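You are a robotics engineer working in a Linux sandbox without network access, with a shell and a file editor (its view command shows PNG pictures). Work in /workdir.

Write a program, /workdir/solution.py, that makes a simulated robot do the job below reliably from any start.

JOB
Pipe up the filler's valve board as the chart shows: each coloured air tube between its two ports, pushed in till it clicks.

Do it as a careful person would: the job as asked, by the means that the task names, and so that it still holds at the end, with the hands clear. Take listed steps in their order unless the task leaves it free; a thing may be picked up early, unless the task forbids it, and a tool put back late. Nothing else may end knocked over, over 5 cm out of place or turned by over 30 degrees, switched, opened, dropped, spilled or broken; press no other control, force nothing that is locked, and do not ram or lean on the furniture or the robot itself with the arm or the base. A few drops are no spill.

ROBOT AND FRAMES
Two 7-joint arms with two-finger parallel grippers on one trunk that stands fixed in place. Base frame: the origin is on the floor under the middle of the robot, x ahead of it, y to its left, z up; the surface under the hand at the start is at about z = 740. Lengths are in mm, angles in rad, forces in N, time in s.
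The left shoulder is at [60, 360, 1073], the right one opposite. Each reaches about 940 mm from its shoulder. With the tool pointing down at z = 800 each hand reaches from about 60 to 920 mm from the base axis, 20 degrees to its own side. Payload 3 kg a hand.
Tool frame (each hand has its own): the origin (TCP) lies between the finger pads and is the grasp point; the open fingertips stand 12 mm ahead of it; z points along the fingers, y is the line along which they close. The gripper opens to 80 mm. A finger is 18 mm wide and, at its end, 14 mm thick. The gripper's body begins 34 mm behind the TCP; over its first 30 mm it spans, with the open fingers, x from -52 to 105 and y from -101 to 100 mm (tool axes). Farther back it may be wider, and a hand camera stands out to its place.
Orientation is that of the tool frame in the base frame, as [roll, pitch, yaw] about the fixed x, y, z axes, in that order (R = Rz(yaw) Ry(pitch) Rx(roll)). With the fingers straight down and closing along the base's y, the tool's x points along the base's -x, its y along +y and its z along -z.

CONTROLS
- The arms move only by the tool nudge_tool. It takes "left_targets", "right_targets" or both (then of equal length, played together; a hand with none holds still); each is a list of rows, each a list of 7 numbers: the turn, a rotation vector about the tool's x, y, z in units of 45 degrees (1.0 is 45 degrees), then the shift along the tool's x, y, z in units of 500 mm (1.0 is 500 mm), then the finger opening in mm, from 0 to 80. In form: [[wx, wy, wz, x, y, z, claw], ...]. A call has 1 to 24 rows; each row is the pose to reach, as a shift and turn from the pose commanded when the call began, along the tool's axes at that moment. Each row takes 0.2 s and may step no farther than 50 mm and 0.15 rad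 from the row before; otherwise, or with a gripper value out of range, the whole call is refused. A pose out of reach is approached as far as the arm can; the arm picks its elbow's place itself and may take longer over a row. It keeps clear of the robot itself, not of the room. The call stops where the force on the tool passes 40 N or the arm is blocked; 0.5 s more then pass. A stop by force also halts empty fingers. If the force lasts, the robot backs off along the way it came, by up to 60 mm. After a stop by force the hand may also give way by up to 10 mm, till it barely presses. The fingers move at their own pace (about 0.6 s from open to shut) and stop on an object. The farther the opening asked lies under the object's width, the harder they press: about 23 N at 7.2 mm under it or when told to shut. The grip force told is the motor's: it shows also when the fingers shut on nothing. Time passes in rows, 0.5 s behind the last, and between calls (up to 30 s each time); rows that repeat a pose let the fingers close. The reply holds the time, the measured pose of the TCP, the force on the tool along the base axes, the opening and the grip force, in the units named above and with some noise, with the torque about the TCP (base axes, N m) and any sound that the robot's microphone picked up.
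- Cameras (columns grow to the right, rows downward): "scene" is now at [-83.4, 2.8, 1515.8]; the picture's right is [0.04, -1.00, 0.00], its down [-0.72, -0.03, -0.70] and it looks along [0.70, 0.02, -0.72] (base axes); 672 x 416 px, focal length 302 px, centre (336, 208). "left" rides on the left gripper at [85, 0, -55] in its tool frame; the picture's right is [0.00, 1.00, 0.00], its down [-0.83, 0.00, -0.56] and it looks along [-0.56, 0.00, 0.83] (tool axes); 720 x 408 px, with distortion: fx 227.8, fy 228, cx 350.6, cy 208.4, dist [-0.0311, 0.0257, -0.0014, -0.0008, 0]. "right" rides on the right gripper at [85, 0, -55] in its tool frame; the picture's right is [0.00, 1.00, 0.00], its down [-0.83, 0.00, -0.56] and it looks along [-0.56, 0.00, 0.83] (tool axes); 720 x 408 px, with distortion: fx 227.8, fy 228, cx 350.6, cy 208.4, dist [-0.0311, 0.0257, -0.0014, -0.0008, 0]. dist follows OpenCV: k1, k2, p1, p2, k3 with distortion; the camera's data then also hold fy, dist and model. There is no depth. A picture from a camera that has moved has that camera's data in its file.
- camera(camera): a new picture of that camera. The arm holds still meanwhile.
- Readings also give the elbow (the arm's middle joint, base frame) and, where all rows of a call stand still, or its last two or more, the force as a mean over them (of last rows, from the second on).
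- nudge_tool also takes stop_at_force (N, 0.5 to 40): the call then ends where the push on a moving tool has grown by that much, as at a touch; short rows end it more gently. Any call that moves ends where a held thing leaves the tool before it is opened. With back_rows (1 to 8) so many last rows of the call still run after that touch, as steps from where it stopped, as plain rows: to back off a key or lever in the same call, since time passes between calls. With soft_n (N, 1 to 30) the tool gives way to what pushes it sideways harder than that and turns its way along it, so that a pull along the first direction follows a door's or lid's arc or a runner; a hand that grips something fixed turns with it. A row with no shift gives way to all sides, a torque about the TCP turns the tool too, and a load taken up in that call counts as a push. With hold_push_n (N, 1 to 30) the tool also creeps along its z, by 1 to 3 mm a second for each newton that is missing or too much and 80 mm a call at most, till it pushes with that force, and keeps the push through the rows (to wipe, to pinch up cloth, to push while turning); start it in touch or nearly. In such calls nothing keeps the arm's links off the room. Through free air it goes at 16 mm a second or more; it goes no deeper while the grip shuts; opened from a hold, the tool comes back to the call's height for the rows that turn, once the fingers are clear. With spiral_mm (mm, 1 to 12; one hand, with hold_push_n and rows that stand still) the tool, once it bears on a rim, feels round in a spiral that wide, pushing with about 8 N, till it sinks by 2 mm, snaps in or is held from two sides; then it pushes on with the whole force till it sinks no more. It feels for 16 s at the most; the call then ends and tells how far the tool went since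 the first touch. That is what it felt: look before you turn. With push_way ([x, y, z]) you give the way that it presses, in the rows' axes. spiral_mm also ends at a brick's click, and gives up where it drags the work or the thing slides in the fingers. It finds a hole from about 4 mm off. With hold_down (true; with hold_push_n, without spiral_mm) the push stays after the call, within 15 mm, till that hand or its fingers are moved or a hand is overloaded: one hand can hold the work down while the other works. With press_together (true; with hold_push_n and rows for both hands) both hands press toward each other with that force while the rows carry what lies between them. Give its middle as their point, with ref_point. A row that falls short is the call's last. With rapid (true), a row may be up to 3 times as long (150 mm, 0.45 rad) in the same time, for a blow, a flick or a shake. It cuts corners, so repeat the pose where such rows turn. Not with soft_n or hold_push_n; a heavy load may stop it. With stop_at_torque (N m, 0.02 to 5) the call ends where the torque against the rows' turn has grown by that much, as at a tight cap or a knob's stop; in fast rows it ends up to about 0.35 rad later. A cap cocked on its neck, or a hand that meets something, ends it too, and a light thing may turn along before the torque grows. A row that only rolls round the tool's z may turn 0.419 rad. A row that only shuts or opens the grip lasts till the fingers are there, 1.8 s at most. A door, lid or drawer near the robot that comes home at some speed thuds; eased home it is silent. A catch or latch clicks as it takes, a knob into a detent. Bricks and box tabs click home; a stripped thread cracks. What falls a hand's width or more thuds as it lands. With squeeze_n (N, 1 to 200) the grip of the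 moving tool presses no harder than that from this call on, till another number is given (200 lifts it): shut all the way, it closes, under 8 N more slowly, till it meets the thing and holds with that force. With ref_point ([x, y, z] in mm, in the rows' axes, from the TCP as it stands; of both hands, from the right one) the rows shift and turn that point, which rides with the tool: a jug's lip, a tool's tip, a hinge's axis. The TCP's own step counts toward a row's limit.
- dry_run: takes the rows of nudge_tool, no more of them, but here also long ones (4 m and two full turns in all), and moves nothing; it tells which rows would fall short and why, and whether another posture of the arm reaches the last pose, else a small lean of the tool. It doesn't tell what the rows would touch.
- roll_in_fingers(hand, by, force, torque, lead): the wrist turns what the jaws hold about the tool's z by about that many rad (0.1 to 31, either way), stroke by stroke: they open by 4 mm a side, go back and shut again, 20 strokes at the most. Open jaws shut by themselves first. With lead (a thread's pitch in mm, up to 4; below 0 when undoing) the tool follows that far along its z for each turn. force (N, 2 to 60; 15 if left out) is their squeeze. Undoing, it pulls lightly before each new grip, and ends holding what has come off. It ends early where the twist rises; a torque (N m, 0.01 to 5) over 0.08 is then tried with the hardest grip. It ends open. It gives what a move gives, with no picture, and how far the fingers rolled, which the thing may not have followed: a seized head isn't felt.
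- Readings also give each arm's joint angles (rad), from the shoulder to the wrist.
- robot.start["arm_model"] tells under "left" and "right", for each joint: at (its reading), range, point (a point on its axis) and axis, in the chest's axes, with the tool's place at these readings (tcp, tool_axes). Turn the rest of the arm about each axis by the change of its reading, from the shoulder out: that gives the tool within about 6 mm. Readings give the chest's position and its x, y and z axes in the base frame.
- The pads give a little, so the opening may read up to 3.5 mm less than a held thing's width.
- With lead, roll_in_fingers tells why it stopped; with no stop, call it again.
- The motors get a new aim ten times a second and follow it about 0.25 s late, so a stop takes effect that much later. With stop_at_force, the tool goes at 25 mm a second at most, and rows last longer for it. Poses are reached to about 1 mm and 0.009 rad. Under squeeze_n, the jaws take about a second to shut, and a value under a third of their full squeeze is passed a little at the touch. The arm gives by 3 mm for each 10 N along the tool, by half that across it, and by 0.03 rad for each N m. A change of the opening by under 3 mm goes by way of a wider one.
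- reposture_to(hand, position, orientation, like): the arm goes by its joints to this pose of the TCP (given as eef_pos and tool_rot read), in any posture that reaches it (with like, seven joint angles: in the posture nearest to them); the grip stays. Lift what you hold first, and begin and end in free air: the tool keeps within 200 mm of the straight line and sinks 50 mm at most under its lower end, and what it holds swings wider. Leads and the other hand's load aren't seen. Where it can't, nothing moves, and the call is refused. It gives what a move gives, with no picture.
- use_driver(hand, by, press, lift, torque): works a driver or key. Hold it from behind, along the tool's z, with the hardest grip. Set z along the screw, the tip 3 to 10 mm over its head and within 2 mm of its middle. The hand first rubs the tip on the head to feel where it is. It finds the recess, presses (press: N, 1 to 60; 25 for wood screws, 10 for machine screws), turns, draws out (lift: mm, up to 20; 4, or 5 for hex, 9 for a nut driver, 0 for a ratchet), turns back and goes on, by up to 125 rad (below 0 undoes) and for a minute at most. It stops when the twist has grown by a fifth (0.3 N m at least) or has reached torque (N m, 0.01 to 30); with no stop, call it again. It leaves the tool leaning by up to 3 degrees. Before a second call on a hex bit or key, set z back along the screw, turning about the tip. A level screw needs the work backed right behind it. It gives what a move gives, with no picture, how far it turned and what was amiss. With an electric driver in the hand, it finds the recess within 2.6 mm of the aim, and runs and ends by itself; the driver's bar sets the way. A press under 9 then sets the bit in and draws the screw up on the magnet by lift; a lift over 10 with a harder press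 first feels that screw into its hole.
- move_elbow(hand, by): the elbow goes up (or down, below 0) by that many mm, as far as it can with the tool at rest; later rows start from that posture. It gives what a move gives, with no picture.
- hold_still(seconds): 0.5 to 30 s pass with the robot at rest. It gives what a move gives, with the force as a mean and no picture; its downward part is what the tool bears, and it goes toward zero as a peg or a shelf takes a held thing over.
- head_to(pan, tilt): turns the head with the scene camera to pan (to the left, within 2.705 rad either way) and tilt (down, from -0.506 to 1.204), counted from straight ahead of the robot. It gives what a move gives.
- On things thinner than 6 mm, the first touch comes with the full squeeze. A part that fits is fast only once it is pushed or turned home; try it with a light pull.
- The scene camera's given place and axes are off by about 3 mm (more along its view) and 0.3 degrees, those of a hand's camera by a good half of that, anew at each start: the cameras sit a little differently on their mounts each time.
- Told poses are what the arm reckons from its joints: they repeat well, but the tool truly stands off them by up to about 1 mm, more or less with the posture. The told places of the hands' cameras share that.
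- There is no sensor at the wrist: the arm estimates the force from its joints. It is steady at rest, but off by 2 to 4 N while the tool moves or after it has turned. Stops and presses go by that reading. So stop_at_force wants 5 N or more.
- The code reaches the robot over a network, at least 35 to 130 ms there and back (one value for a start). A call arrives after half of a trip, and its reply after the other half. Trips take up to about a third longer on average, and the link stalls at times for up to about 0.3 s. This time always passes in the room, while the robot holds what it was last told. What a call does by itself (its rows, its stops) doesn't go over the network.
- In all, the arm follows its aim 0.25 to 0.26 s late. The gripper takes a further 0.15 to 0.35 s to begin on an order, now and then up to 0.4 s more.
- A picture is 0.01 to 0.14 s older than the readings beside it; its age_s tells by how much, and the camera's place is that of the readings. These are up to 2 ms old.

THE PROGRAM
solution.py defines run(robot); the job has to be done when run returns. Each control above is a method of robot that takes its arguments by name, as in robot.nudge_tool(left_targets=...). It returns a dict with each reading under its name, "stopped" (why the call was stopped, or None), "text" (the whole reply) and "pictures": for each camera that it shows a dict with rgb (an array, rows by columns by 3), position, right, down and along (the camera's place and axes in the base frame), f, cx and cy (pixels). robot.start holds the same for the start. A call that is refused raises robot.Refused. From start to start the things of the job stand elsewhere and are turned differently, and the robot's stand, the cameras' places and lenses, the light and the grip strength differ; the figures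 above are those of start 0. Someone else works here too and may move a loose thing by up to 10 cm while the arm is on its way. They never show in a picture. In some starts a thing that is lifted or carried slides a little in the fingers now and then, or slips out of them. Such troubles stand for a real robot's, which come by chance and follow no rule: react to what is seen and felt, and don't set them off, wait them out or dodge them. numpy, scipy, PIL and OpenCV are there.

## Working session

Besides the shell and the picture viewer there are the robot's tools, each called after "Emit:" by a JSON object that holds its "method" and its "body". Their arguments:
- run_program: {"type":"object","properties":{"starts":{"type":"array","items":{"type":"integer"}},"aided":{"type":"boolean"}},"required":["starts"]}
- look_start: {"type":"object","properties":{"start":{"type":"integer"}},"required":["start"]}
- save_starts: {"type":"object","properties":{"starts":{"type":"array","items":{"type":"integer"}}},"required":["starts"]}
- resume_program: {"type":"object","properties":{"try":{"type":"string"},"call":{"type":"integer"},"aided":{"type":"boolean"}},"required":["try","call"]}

Start 0 reads:
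clock: 0.0
left_eef_pos: [576.7, 344.9, 1041.7]
left_tool_rot: [3.141, 0.0, -3.141]
left_contact_force: [0.0, 0.0, 0.0]
left_wrist_torque: [0.0, 0.0, 0.0]
left_grip_width: 79.9
left_finger_force: 0.1
left_joint angles: [0.035, -0.058, -0.005, 2.218, 0.0, 0.981, 0.03]
left_elbow: [123.9, 358.0, 1393.0]
right_eef_pos: [665.5, -170.1, 1087.7]
right_tool_rot: [3.141, 0.0, -3.14]
right_contact_force: [0.0, 0.0, 0.0]
right_wrist_torque: [0.0, 0.0, 0.0]
right_grip_width: 79.9
right_finger_force: 0.1
right_joint angles: [0.237, 0.253, 0.075, 1.695, -0.019, 1.196, 0.314]
right_elbow: [212.8, -317.1, 1357.8]
chest position: [0.2, -0.0, 1073.0]
chest axes: [[1.0, 0.0004, 0.0], [-0.0004, 1.0, 0.0], [0.0, 0.0, 1.0]]
head pan, tilt: [0.035, 0.801]
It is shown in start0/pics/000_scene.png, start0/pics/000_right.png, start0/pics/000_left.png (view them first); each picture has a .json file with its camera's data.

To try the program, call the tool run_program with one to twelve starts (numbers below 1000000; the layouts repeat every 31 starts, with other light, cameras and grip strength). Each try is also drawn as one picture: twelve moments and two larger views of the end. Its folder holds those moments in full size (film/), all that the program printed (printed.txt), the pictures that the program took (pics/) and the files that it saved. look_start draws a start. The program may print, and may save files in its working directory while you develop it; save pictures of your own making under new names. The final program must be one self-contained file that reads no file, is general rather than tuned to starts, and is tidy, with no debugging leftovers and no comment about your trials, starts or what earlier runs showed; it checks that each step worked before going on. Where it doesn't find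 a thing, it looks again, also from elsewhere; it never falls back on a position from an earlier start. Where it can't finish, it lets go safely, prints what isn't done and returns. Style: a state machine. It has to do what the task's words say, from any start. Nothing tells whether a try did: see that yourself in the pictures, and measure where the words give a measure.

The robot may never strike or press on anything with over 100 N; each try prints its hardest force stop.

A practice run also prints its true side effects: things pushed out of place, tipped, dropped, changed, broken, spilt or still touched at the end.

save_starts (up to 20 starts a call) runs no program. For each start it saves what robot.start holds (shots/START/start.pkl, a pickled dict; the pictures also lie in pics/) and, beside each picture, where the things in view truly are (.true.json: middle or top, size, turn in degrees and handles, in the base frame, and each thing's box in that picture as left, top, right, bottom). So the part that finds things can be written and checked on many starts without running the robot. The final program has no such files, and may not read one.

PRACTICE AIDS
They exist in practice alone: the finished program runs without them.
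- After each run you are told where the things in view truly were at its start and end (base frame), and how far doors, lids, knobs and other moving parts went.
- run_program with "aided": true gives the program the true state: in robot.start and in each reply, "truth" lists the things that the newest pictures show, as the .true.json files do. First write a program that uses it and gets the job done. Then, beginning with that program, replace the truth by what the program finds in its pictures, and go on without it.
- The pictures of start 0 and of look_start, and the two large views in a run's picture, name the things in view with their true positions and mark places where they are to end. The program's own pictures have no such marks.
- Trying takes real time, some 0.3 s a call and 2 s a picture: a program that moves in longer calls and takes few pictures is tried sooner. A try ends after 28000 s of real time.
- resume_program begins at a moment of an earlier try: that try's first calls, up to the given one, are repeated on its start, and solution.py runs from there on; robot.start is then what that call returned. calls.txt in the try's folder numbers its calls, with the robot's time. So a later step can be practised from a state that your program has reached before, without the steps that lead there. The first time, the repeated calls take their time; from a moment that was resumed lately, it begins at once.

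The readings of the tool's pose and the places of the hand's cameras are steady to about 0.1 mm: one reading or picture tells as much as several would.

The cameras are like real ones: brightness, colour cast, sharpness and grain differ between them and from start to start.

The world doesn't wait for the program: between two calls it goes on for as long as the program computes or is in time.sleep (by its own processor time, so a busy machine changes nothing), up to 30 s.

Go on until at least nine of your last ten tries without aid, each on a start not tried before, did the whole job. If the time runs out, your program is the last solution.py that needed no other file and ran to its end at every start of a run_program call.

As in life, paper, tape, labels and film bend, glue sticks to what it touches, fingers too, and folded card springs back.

```bash
cd /workdir; ls -laR . | head -60; cat start0/pics/*.json; nproc; free -g; python3 -c "import cv2, scipy, numpy; print(cv2.__version__, scipy.__version__, numpy.__version__)"; python3 --version
```

```text
.:
total 16
drwxr-xr-x  4 agent agent 4096 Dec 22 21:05 .
drwxr-xr-x 22 root  root  4096 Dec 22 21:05 ..
drwxr-xr-x  2 agent agent 4096 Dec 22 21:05 pics
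drwxr-xr-x  3 agent agent 4096 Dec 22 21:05 start0

./pics:
total 8
drwxr-xr-x 2 agent agent 4096 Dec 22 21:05 .
drwxr-xr-x 4 agent agent 4096 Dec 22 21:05 ..

./start0:
total 12
drwxr-xr-x 3 agent agent 4096 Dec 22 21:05 .
drwxr-xr-x 4 agent agent 4096 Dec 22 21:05 ..
drwxr-xr-x 2 agent agent 4096 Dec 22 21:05 pics

./start0/pics:
total 1140
drwxr-xr-x 2 agent agent   4096 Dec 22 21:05 .
drwxr-xr-x 3 agent agent   4096 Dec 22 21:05 ..
-rw-r--r-- 1 agent agent    273 Jan  1  1970 000_left.json
-rw-r--r-- 1 agent agent 384210 Jan  1  1970 000_left.png
-rw-r--r-- 1 agent agent    275 Jan  1  1970 000_right.json
-rw-r--r-- 1 agent agent 409793 Jan  1  1970 000_right.png
-rw-r--r-- 1 agent agent    193 Jan  1  1970 000_scene.json
-rw-r--r-- 1 agent agent 345737 Jan  1  1970 000_scene.png
{"position": [492.1, 344.6, 1097.5], "right": [0.0007, 1.0, 0.0011], "down": [0.8274, -0.0012, 0.5616], "along": [0.5616, 0.0005, -0.8275], "f": 227.8, "cx": 350.6, "cy": 208.4, "fy": 228.0, "dist": [-0.0311, 0.0257, -0.0014, -0.0008, 0], "model": "radial", "age_s": 0.052}{"position": [580.5, -170.1, 1142.9], "right": [-0.0001, 1.0, 0.0013], "down": [0.8272, -0.0006, 0.5618], "along": [0.5618, 0.0011, -0.8272], "f": 227.8, "cx": 350.6, "cy": 208.4, "fy": 228.0, "dist": [-0.0311, 0.0257, -0.0014, -0.0008, 0], "model": "radial", "age_s": 0.041}{"position": [-83.4, 2.8, 1515.8], "right": [0.0354, -0.9994, 0.0], "down": [-0.7172, -0.0254, -0.6964], "along": [0.696, 0.0246, -0.7177], "f": 302.5, "cx": 336.0, "cy": 208.0, "age_s": 0.022}2
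               total        used        free      shared  buff/cache   available
Mem:               3           0           3           0           0           3
Swap:              0           0           0
4.12.0 1.16.1 2.3.5
Python 3.13.15
```

View /workdir/start0/pics/000_scene.png

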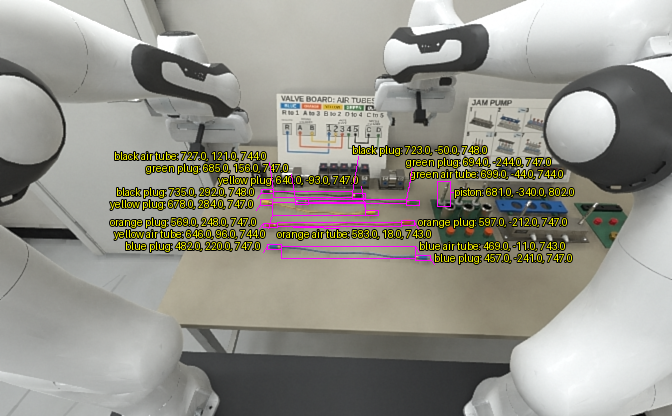

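View /workdir/start0/pics/000_right.png

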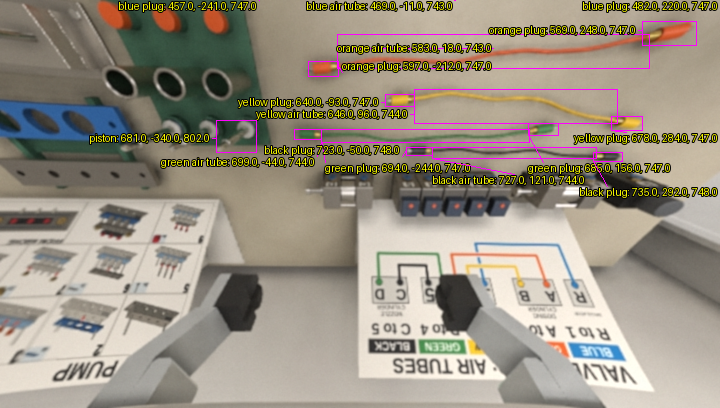

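View /workdir/start0/pics/000_left.png

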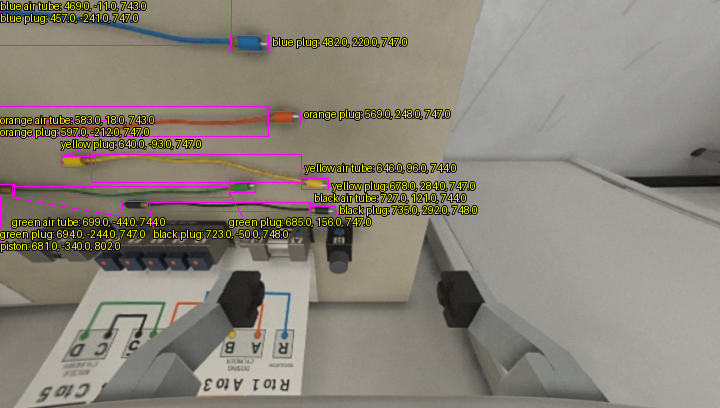

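Emit:
{"method": "save_starts", "body": {"starts": [0,1,2,3,4,5,6,7,8,9,10,11,12,13,14,15,16,17,18,19]}}

```text
shots/0: start.pkl, pics/000_scene.true.json, pics/000_right.true.json, pics/000_left.true.json
shots/1: start.pkl, pics/000_scene.true.json, pics/000_right.true.json, pics/000_left.true.json
shots/2: start.pkl, pics/000_scene.true.json, pics/000_right.true.json, pics/000_left.true.json
shots/3: start.pkl, pics/000_scene.true.json, pics/000_right.true.json, pics/000_left.true.json
shots/4: start.pkl, pics/000_scene.true.json, pics/000_right.true.json, pics/000_left.true.json
shots/5: start.pkl, pics/000_scene.true.json, pics/000_right.true.json, pics/000_left.true.json
shots/6: start.pkl, pics/000_scene.true.json, pics/000_right.true.json, pics/000_left.true.json
shots/7: start.pkl, pics/000_scene.true.json, pics/000_right.true.json, pics/000_left.true.json
shots/8: start.pkl, pics/000_scene.true.json, pics/000_right.true.json, pics/000_left.true.json
shots/9: start.pkl, pics/000_scene.true.json, pics/000_right.true.json, pics/000_left.true.json
shots/10: start.pkl, pics/000_scene.true.json, pics/000_right.true.json, pics/000_left.true.json
shots/11: start.pkl, pics/000_scene.true.json, pics/000_right.true.json, pics/000_left.true.json
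shots/12: start.pkl, pics/000_scene.true.json, pics/000_right.true.json, pics/000_left.true.json
shots/13: start.pkl, pics/000_scene.true.json, pics/000_right.true.json, pics/000_left.true.json
shots/14: start.pkl, pics/000_scene.true.json, pics/000_right.true.json, pics/000_left.true.json
shots/15: start.pkl, pics/000_scene.true.json, pics/000_right.true.json, pics/000_left.true.json
shots/16: start.pkl, pics/000_scene.true.json, pics/000_right.true.json, pics/000_left.true.json
shots/17: start.pkl, pics/000_scene.true.json, pics/000_right.true.json, pics/000_left.true.json
shots/18: start.pkl, pics/000_scene.true.json, pics/000_right.true.json, pics/000_left.true.json
shots/19: start.pkl, pics/000_scene.true.json, pics/000_right.true.json, pics/000_left.true.json
```

```bash
cd /workdir; ls shots/0 shots/0/pics; cat shots/0/pics/000_scene.true.json; echo; python3 -c "
import pickle
s=pickle.load(open('shots/0/start.pkl','rb'))
for k,v in s.items():
    if k=='pictures':
        for c,p in v.items(): print(c,{a:(b if a!='rgb' else b.shape) for a,b in p.items()})
    else: print(k,repr(v))
"
```

```text
shots/0:
pics
start.pkl

shots/0/pics:
000_left.json
000_left.png
000_left.true.json
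000_right.json
000_right.png
000_right.true.json
000_scene.json
000_scene.png
000_scene.true.json
{"time_s": 0.0, "things": [{"name": "blue air tube", "centre": [469.0, -11.0, 743.0], "corners": [[458.0, -221.0, 747.0], [458.0, -221.0, 747.0], [481.0, 199.0, 747.0], [481.0, 199.0, 747.0]], "top_z": 747.0, "box": [281, 246, 415, 258]}, {"name": "blue plug", "centre": [482.0, 220.0, 747.0], "size": [15.0, 15.0, 46.0], "yaw": 176.0, "tilt": 90, "foot_top_z": [739.0, 756.0], "box": [267, 244, 281, 249]}, {"name": "blue plug", "centre": [457.0, -241.0, 747.0], "size": [15.0, 15.0, 46.0], "yaw": -2.0, "tilt": 90, "foot_top_z": [739.0, 756.0], "box": [415, 255, 430, 260]}, {"name": "orange air tube", "centre": [583.0, 18.0, 743.0], "corners": [[571.0, 228.0, 747.0], [595.0, -192.0, 747.0], [595.0, -192.0, 747.0], [571.0, 228.0, 747.0]], "top_z": 747.0, "box": [277, 222, 401, 226]}, {"name": "orange plug", "centre": [569.0, 248.0, 747.0], "size": [15.0, 15.0, 46.0], "yaw": 4.0, "tilt": 90, "foot_top_z": [739.0, 756.0], "box": [263, 223, 277, 227]}, {"name": "orange plug", "centre": [597.0, -212.0, 747.0], "size": [15.0, 15.0, 46.0], "yaw": -175.0, "tilt": 90, "foot_top_z": [739.0, 756.0], "box": [401, 220, 414, 225]}, {"name": "yellow air tube", "centre": [646.0, 96.0, 744.0], "corners": [[639.0, -73.0, 747.0], [639.0, -73.0, 747.0], [674.0, 263.0, 747.0], [674.0, 263.0, 747.0]], "top_z": 747.0, "box": [272, 202, 365, 215]}, {"name": "yellow plug", "centre": [678.0, 284.0, 747.0], "size": [15.0, 15.0, 46.0], "yaw": 168.0, "tilt": 90, "foot_top_z": [739.0, 756.0], "box": [260, 199, 272, 205]}, {"name": "yellow plug", "centre": [640.0, -93.0, 747.0], "size": [15.0, 15.0, 46.0], "yaw": 6.0, "tilt": 90, "foot_top_z": [739.0, 756.0], "box": [365, 210, 378, 215]}, {"name": "green air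 tube", "centre": [699.0, -44.0, 744.0], "corners": [[688.0, 136.0, 747.0], [695.0, -223.0, 747.0], [695.0, -223.0, 747.0], [688.0, 136.0, 747.0]], "top_z": 747.0, "box": [308, 199, 406, 203]}, {"name": "green plug", "centre": [685.0, 156.0, 747.0], "size": [15.0, 15.0, 46.0], "yaw": 9.0, "tilt": 90, "foot_top_z": [739.0, 756.0], "box": [295, 199, 308, 204]}, {"name": "green plug", "centre": [694.0, -244.0, 747.0], "size": [15.0, 15.0, 46.0], "yaw": 177.0, "tilt": 90, "foot_top_z": [739.0, 756.0], "box": [406, 200, 419, 205]}, {"name": "black air tube", "centre": [727.0, 121.0, 744.0], "corners": [[723.0, -29.0, 747.0], [723.0, -29.0, 747.0], [734.0, 271.0, 747.0], [734.0, 271.0, 747.0]], "top_z": 747.0, "box": [273, 191, 352, 197]}, {"name": "black plug", "centre": [735.0, 292.0, 748.0], "size": [15.0, 15.0, 46.0], "yaw": 168.0, "tilt": 90, "foot_top_z": [740.0, 755.0], "box": [261, 189, 273, 193]}, {"name": "black plug", "centre": [723.0, -50.0, 748.0], "size": [15.0, 15.0, 46.0], "yaw": 153.0, "tilt": 90, "foot_top_z": [740.0, 755.0], "box": [352, 193, 365, 198]}, {"name": "piston", "centre": [681.0, -340.0, 802.0], "size": [27.0, 27.0, 113.0], "yaw": -90.0, "tilt": 0, "foot_top_z": [746.0, 859.0], "box": [437, 181, 450, 206]}]}
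stopped None
text 'clock: 0.0\nleft_eef_pos: [576.7, 344.9, 1041.7]\nleft_tool_rot: [3.141, 0.0, -3.141]\nleft_contact_force: [0.0, 0.0, 0.0]\nleft_wrist_torque: [0.0, 0.0, 0.0]\nleft_grip_width: 79.9\nleft_finger_force: 0.1\nleft_joint angles: [0.035, -0.058, -0.005, 2.218, 0.0, 0.981, 0.03]\nleft_elbow: [123.9, 358.0, 1393.0]\nright_eef_pos: [665.5, -170.1, 1087.7]\nright_tool_rot: [3.141, 0.0, -3.14]\nright_contact_force: [0.0, 0.0, 0.0]\nright_wrist_torque: [0.0, 0.0, 0.0]\nright_grip_width: 79.9\nright_finger_force: 0.1\nright_joint angles: [0.237, 0.253, 0.075, 1.695, -0.019, 1.196, 0.314]\nright_elbow: [212.8, -317.1, 1357.8]\nchest position: [0.2, -0.0, 1073.0]\nchest axes: [[1.0, 0.0004, 0.0], [-0.0004, 1.0, 0.0], [0.0, 0.0, 1.0]]\nhead pan, tilt: [0.035, 0.801]'
clock 0.0
left_eef_pos [576.7, 344.9, 1041.7]
left_tool_rot [3.141, 0.0, -3.141]
left_contact_force [0.0, 0.0, 0.0]
left_wrist_torque [0.0, 0.0, 0.0]
left_grip_width 79.9
left_finger_force 0.1
left_joint angles [0.035, -0.058, -0.005, 2.218, 0.0, 0.981, 0.03]
left_elbow [123.9, 358.0, 1393.0]
right_eef_pos [665.5, -170.1, 1087.7]
right_tool_rot [3.141, 0.0, -3.14]
right_contact_force [0.0, 0.0, 0.0]
right_wrist_torque [0.0, 0.0, 0.0]
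right_grip_width 79.9
right_finger_force 0.1
right_joint angles [0.237, 0.253, 0.075, 1.695, -0.019, 1.196, 0.314]
right_elbow [212.8, -317.1, 1357.8]
chest position [0.2, -0.0, 1073.0]
chest axes [[1.0, 0.0004, 0.0], [-0.0004, 1.0, 0.0], [0.0, 0.0, 1.0]]
head pan, tilt [0.035, 0.801]
scene {'position': array([ -83.4,    2.8, 1515.8]), 'right': array([ 0.0354, -0.9994,  0.    ]), 'down': array([-0.7172, -0.0254, -0.6964]), 'along': array([ 0.696 ,  0.0246, -0.7177]), 'f': 302.5, 'cx': 336.0, 'cy': 208.0, 'age_s': 0.022, 'rgb': (416, 672, 3)}
right {'position': array([ 580.5, -170.1, 1142.9]), 'right': array([-1.0e-04,  1.0e+00,  1.3e-03]), 'down': array([ 8.272e-01, -6.000e-04,  5.618e-01]), 'along': array([ 0.5618,  0.0011, -0.8272]), 'f': 227.8, 'cx': 350.6, 'cy': 208.4, 'fy': 228.0, 'dist': array([-0.0311,  0.0257, -0.0014, -0.0008,  0.    ]), 'model': 'radial', 'age_s': 0.041, 'rgb': (408, 720, 3)}
left {'position': array([ 492.1,  344.6, 1097.5]), 'right': array([7.0e-04, 1.0e+00, 1.1e-03]), 'down': array([ 0.8274, -0.0012,  0.5616]), 'along': array([ 5.616e-01,  5.000e-04, -8.275e-01]), 'f': 227.8, 'cx': 350.6, 'cy': 208.4, 'fy': 228.0, 'dist': array([-0.0311,  0.0257, -0.0014, -0.0008,  0.    ]), 'model': 'radial', 'age_s': 0.052, 'rgb': (408, 720, 3)}
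arm_model {'left': {'at': [0.03491, -0.05812, -0.00524, 2.21779, -0.00052, 0.98175, 0.03019], 'range': [[-2.86234, 2.86234], [-1.72788, 1.72788], [-2.86234, 2.86234], [0.10472, 3.03687], [-2.86234, 2.86234], [-0.57596, 3.12414], [-3.64774, 2.07694]], 'point': [[60.0, 360.0, 0.0], [60.0, 360.0, 0.0], [41.6, 360.6, 315.5], [124.0, 358.2, 320.3], [489.0, 347.3, 175.6], [489.0, 347.3, 175.6], [576.9, 344.7, 68.6]], 'axis': [[0.0, 0.0, -1.0], [0.0349, 0.9994, 0.0], [0.0581, -0.002, -0.9983], [0.0297, 0.9996, -0.0003], [-0.8312, 0.0249, 0.5554], [0.03, 0.9996, 0.0001], [-0.0003, -0.0001, 1.0]], 'slides': [False, False, False, False, False, False, False], 'tcp': [577.0, 344.7, -31.4], 'tool_axes': [[-1.0, -0.0003, -0.0003], [-0.0003, 1.0, 0.0001], [0.0003, 0.0001, -1.0]]}, 'right': {'at': [0.23684, 0.25255, 0.07435, 1.69419, -0.02007, 1.19503, 0.31486], 'range': [[-2.86234, 2.86234], [-1.72788, 1.72788], [-2.86234, 2.86234], [0.10472, 3.03687], [-2.86234, 2.86234], [-0.57596, 3.12414], [-3.64774, 2.07694]], 'point': [[60.0, -360.0, 0.0], [60.0, -360.0, 0.0], [136.7, -341.5, 306.0], [212.7, -316.8, 285.4], [581.6, -197.9, 221.5], [581.6, -197.9, 221.5], [665.3, -170.5, 114.6]], 'axis': [[0.0, 0.0, 1.0], [-0.2346, 0.9721, 0.0], [0.2428, 0.0586, 0.9683], [-0.304, 0.9525, 0.0186], [0.8843, 0.2894, -0.3664], [-0.311, 0.9504, 0.0], [0.0007, 0.0002, -1.0]], 'slides': [False, False, False, False, False, False, False], 'tcp': [665.3, -170.5, 14.6], 'tool_axes': [[-1.0, -0.0013, -0.0007], [-0.0013, 1.0, 0.0002], [0.0007, 0.0002, -1.0]]}}
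```

Emit:
{"method": "save_starts", "body": {"starts": [20,21,22,23,24,25,26,27,28,29,30]}}

```text
shots/20: start.pkl, pics/000_scene.true.json, pics/000_right.true.json, pics/000_left.true.json
shots/21: start.pkl, pics/000_scene.true.json, pics/000_right.true.json, pics/000_left.true.json
shots/22: start.pkl, pics/000_scene.true.json, pics/000_right.true.json, pics/000_left.true.json
shots/23: start.pkl, pics/000_scene.true.json, pics/000_right.true.json, pics/000_left.true.json
shots/24: start.pkl, pics/000_scene.true.json, pics/000_right.true.json, pics/000_left.true.json
shots/25: start.pkl, pics/000_scene.true.json, pics/000_right.true.json, pics/000_left.true.json
shots/26: start.pkl, pics/000_scene.true.json, pics/000_right.true.json, pics/000_left.true.json
shots/27: start.pkl, pics/000_scene.true.json, pics/000_right.true.json, pics/000_left.true.json
shots/28: start.pkl, pics/000_scene.true.json, pics/000_right.true.json, pics/000_left.true.json
shots/29: start.pkl, pics/000_scene.true.json, pics/000_right.true.json, pics/000_left.true.json
shots/30: start.pkl, pics/000_scene.true.json, pics/000_right.true.json, pics/000_left.true.json
```

```bash
cd /workdir; mkdir -p v; python3 -c "
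import cv2,numpy as np
ims=[]
for i in range(12):
    im=cv2.imread(f'shots/{i}/pics/000_scene.png')[60:300,170:520]
    im=cv2.resize(im,None,fx=1.7,fy=1.7,interpolation=cv2.INTER_CUBIC)
    cv2.putText(im,str(i),(5,25),0,1,(0,0,255),2)
    ims.append(im)
cv2.imwrite('v/a.png',np.vstack([np.hstack(ims[i:i+3]) for i in range(0,12,3)]))
im=cv2.imread('shots/0/pics/000_scene.png')[80:280,240:440]
cv2.imwrite('v/b.png',cv2.resize(im,None,fx=5,fy=5,interpolation=cv2.INTER_CUBIC))
"
```

```text
(no output)
```

View /workdir/v/a.png

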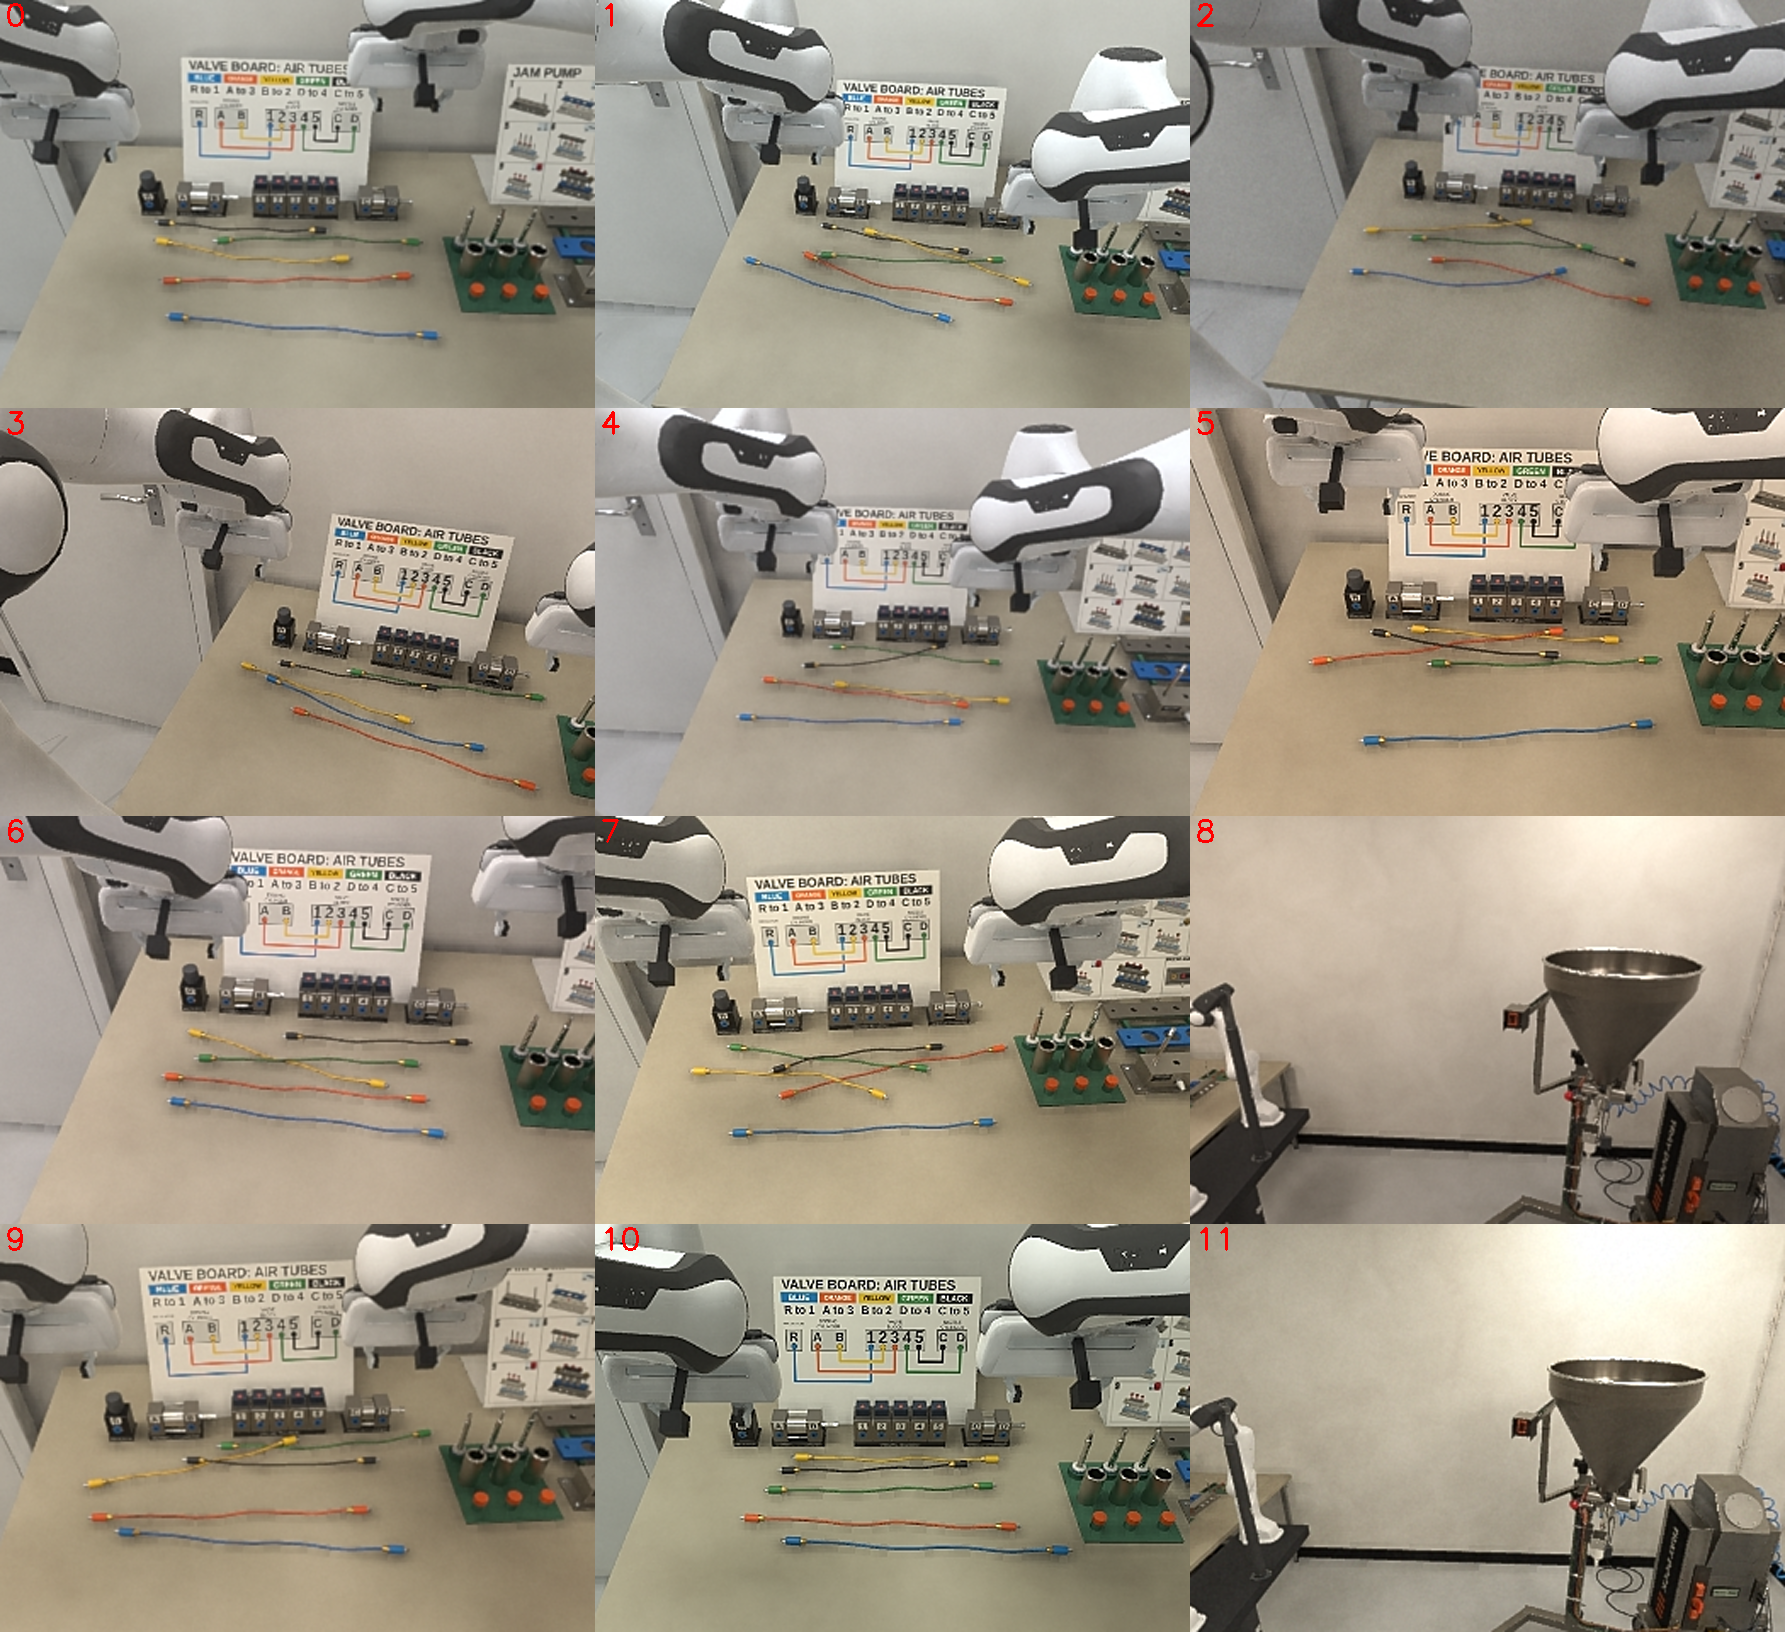

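View /workdir/v/b.png

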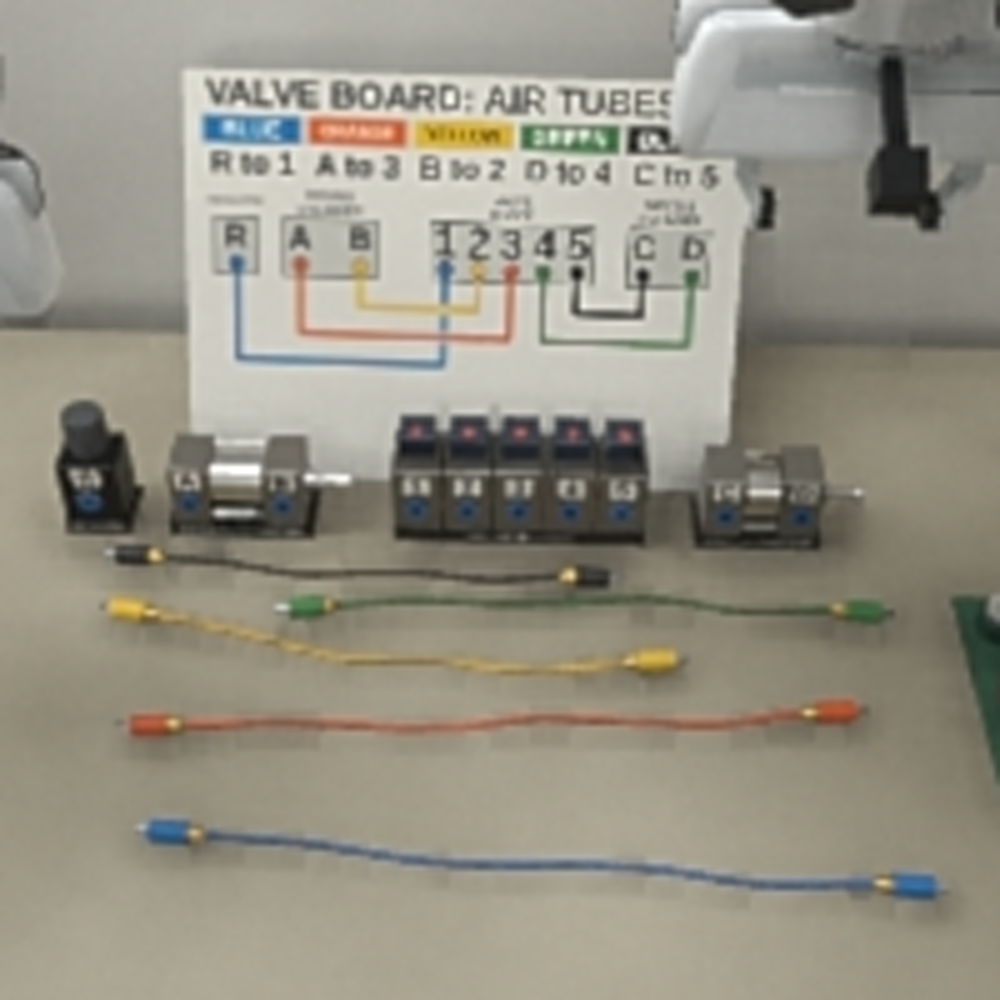

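```bash
cd /workdir; python3 -c "
import cv2,numpy as np,pickle,json
ims=[]
for i in range(31):
    s=pickle.load(open(f'shots/{i}/start.pkl','rb'))
    print(i,s['left_eef_pos'],s['right_eef_pos'],s['left_tool_rot'],s['head pan, tilt'],s['chest position'],s['pictures']['scene']['f'],s['pictures']['left']['f'],s['pictures']['left']['dist'][:2])
for i in range(12,31):
    im=cv2.imread(f'shots/{i}/pics/000_scene.png')[70:300,200:500]
    im=cv2.resize(im,None,fx=1.5,fy=1.5,interpolation=cv2.INTER_CUBIC)
    cv2.putText(im,str(i),(5,25),0,1,(0,0,255),2)
    ims.append(im)
ims.append(ims[0]*0)
cv2.imwrite('v/a.png',np.vstack([np.hstack(ims[i:i+4]) for i in range(0,20,4)]))
"
```

```text
0 [576.7, 344.9, 1041.7] [665.5, -170.1, 1087.7] [3.141, 0.0, -3.141] [0.035, 0.801] [0.2, -0.0, 1073.0] 302.5 227.8 [-0.0311  0.0257]
1 [570.1, 226.2, 1059.7] [471.2, -237.0, 1020.7] [3.141, 0.0, 3.142] [0.099, 0.808] [0.0, 0.1, 1073.0] 262.3 227.8 [-0.0311  0.0257]
2 [614.9, 188.0, 1063.0] [513.6, -173.8, 1070.9] [3.142, 0.0, 3.141] [0.131, 0.84] [-0.0, 0.1, 1072.9] 258.7 227.8 [-0.0311  0.0257]
3 [597.8, 312.7, 1069.7] [532.1, -274.7, 1028.5] [3.142, 0.0, -3.14] [0.288, 0.75] [0.1, -0.1, 1073.1] 275.2 227.8 [-0.0311  0.0257]
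4 [589.2, 208.0, 1081.5] [546.5, -185.5, 1051.8] [3.14, 0.0, 3.142] [0.056, 0.794] [-0.1, -0.0, 1073.1] 254.6 227.8 [-0.0311  0.0257]
5 [600.9, 197.3, 1103.5] [493.9, -177.2, 1097.8] [-3.141, 0.0, -3.141] [0.04, 0.812] [-0.1, -0.0, 1073.0] 328.5 227.8 [-0.0311  0.0257]
6 [564.3, 214.5, 1048.3] [614.6, -297.0, 1077.5] [-3.141, 0.0, 3.141] [0.084, 0.831] [0.0, -0.2, 1073.1] 316.3 227.8 [-0.0311  0.0257]
7 [534.3, 228.0, 1076.1] [494.8, -264.7, 1075.8] [3.141, 0.0, -3.14] [-0.068, 0.819] [-0.1, -0.1, 1073.0] 296.6 227.8 [-0.0311  0.0257]Traceback (most recent call last):
  File "<string>", line 6, in <module>
    print(i,s['left_eef_pos'],s['right_eef_pos'],s['left_tool_rot'],s['head pan, tilt'],s['chest position'],s['pictures']['scene']['f'],s['pictures']['left']['f'],s['pictures']['left']['dist'][:2])
                                                                    ~^^^^^^^^^^^^^^^^^^
KeyError: 'head pan, tilt'
```

View /workdir/v/a.png

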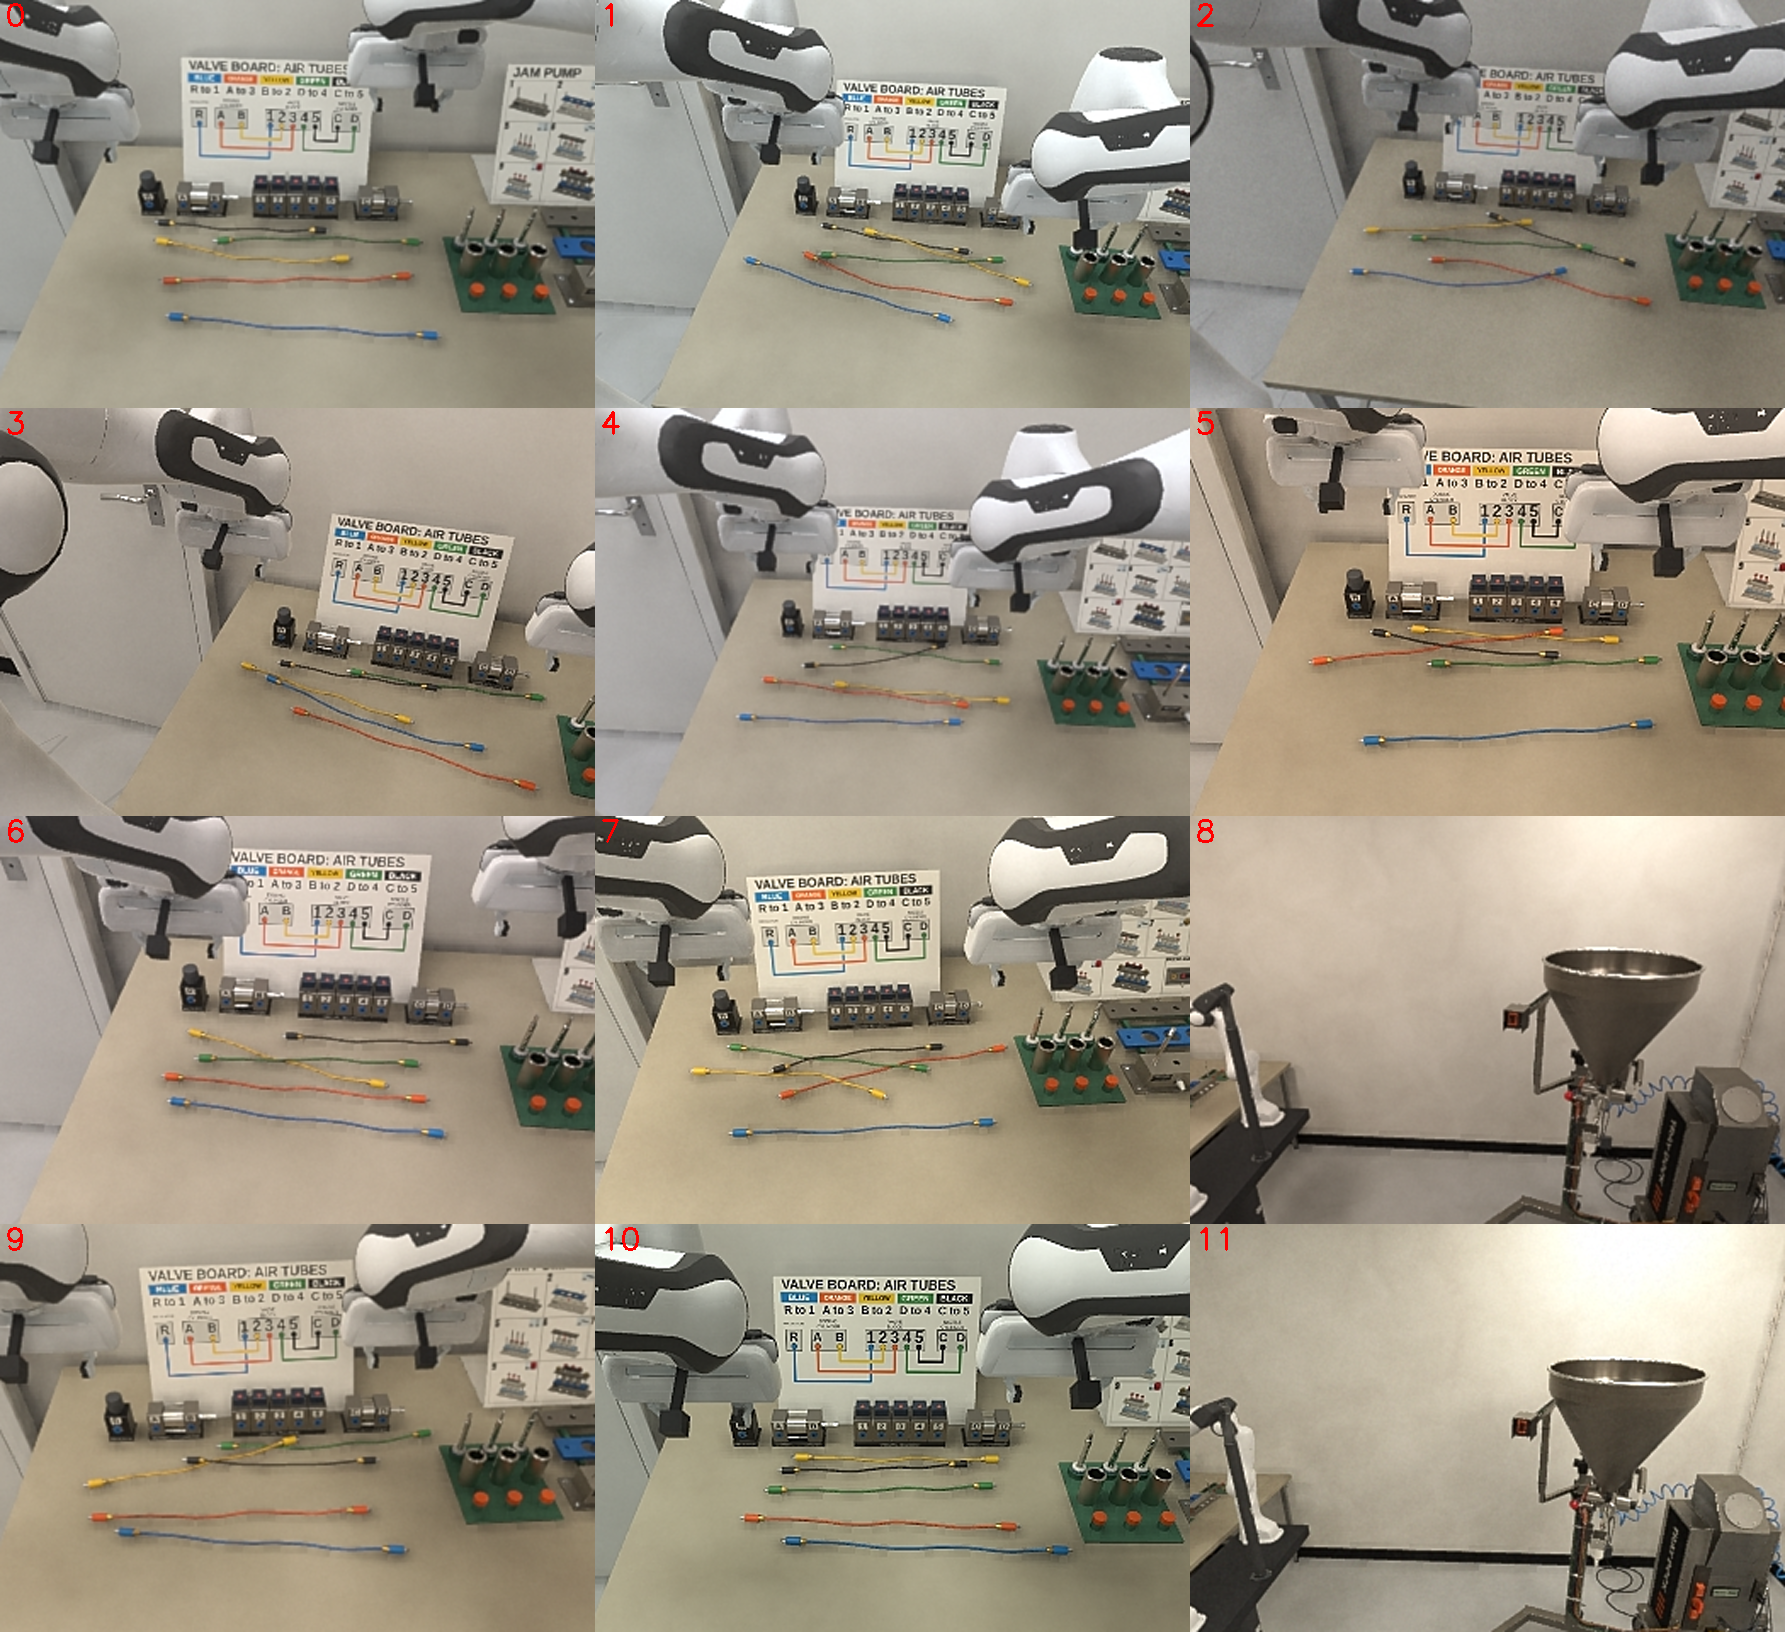

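```bash
cd /workdir; python3 -c "
import cv2,numpy as np,pickle,json
ims=[]
s=pickle.load(open(f'shots/8/start.pkl','rb'))
print(s['text']); print({a:b for a,b in s['pictures']['scene'].items() if a!='rgb'})
for i in range(8,31):
    s=pickle.load(open(f'shots/{i}/start.pkl','rb'))
    print(i,s['left_eef_pos'],s['right_eef_pos'],s.get('head pan, tilt'),s['pictures']['scene']['f'],s['pictures']['scene']['along'])
for i in range(12,31):
    im=cv2.imread(f'shots/{i}/pics/000_scene.png')[70:300,200:500]
    im=cv2.resize(im,None,fx=1.3,fy=1.3,interpolation=cv2.INTER_CUBIC)
    cv2.putText(im,str(i),(5,25),0,1,(0,0,255),2)
    ims.append(im)
ims.append(ims[0]*0)
cv2.imwrite('v/c.png',np.vstack([np.hstack(ims[i:i+4]) for i in range(0,20,4)]))
"
```

```text
clock: 0.0
left_eef_pos: [566.5, 258.2, 1073.7]
left_tool_rot: [3.142, 0.002, 3.142]
left_contact_force: [0.0, 0.0, 0.0]
left_wrist_torque: [0.0, 0.0, 0.0]
left_grip_width: 80.0
left_finger_force: 0.0
left_joint angles: [0.117, -0.093, 0.08, 2.171, 0.009, 1.061, 0.192]
left_elbow: [111.1, 347.0, 1394.9]
right_eef_pos: [634.5, -203.3, 1050.3]
right_tool_rot: [3.142, 0.0, -3.14]
right_contact_force: [0.0, 0.0, 0.0]
right_wrist_torque: [0.0, 0.0, 0.0]
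right_grip_width: 80.0
right_finger_force: 0.1
right_joint angles: [0.192, 0.159, 0.079, 1.92, -0.014, 1.063, 0.274]
right_elbow: [188.0, -329.0, 1371.9]
chest position: [-0.0, -0.0, 1073.0]
chest axes: [[1.0, 0.0004, 0.0], [-0.0004, 1.0, 0.0], [0.0, 0.0, 1.0]]
{'position': array([-1332.5,  1728.8,  2026. ]), 'right': array([-0.9972, -0.0747,  0.    ]), 'down': array([-0.0303,  0.4048, -0.9139]), 'along': array([ 0.0683, -0.9113, -0.406 ]), 'f': 259.8, 'cx': 336.0, 'cy': 208.0, 'age_s': 0.019}
8 [566.5, 258.2, 1073.7] [634.5, -203.3, 1050.3] None 259.8 [ 0.0683 -0.9113 -0.406 ]
9 [527.2, 262.8, 1088.8] [629.6, -230.4, 1015.2] [-0.056, 0.813] 330.1 [ 0.686  -0.0383 -0.7266]
10 [466.5, 219.0, 1064.8] [480.2, -219.6, 1094.4] [0.002, 0.796] 325.1 [ 0.6992  0.0013 -0.7149]
11 [633.0, 281.1, 1042.9] [497.0, -174.6, 1066.7] None 259.1 [ 0.0514 -0.9178 -0.3938]
12 [638.8, 281.2, 1121.6] [576.8, -248.3, 1021.3] [0.103, 0.782] 296.1 [ 0.7053  0.0729 -0.7052]
13 [544.5, 232.4, 1068.7] [485.0, -318.5, 1102.3] None 363.7 [-0.1634 -0.836  -0.5238]
14 [512.3, 309.7, 1053.0] [638.0, -159.1, 1081.1] [0.058, 0.787] 262.5 [ 0.7047  0.0413 -0.7083]
15 [638.1, 186.4, 1102.7] [514.4, -390.4, 1030.8] None 446.0 [ 0.211  -0.8946 -0.394 ]
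16 [483.2, 210.5, 1055.7] [622.5, -285.7, 1067.3] None 298.1 [-0.2255 -0.77   -0.5968]
17 [605.5, 261.6, 1064.3] [526.9, -225.3, 1048.0] [-0.005, 0.82] 251.1 [ 0.6815 -0.0036 -0.7318]
18 [575.4, 209.8, 1044.6] [590.5, -256.0, 1093.6] [0.044, 0.801] 321.3 [ 0.6955  0.0311 -0.7179]
19 [654.1, 230.7, 1087.3] [511.2, -168.0, 1031.7] [-0.12, 0.827] 344.6 [ 0.672  -0.0808 -0.7361]
20 [572.6, 175.4, 1050.2] [511.4, -223.2, 1033.7] [-0.094, 0.782] 252.3 [ 0.706  -0.0663 -0.7051]
21 [517.3, 160.2, 1076.2] [496.8, -230.0, 1070.8] None 296.7 [-0.2428 -0.7188 -0.6514]
22 [545.5, 107.9, 1046.0] [577.9, -320.5, 1102.1] [-0.155, 0.81] 314.0 [ 0.6811 -0.1067 -0.7244]
23 [472.4, 221.2, 1041.7] [605.1, -219.6, 1085.4] [-0.045, 0.805] 296.5 [ 0.6925 -0.0312 -0.7208]
24 [573.4, 208.2, 1022.6] [465.8, -242.4, 1074.4] [-0.007, 0.806] 307.5 [ 0.6921 -0.0046 -0.7218]
25 [587.6, 267.5, 1099.5] [610.0, -215.5, 1095.0] [-0.089, 0.801] 268.3 [ 0.6937 -0.0615 -0.7176]
26 [491.9, 232.5, 1050.2] [591.1, -225.3, 1082.1] [0.01, 0.782] 260.2 [ 0.7098  0.0076 -0.7043]
27 [460.1, 237.3, 1058.1] [591.3, -166.4, 1045.7] [0.138, 0.831] 264.1 [ 0.6673  0.0927 -0.739 ]
28 [513.4, 178.0, 1063.7] [606.5, -330.6, 1083.8] None 293.7 [-0.1618 -0.8023 -0.5745]
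29 [545.8, 238.5, 1061.2] [516.8, -266.9, 1072.6] [-0.037, 0.778] 274.4 [ 0.7119 -0.0253 -0.7018]
30 [646.5, 176.4, 1106.0] [581.1, -324.1, 1021.2] None 273.2 [-0.0845 -0.8644 -0.4957]
```

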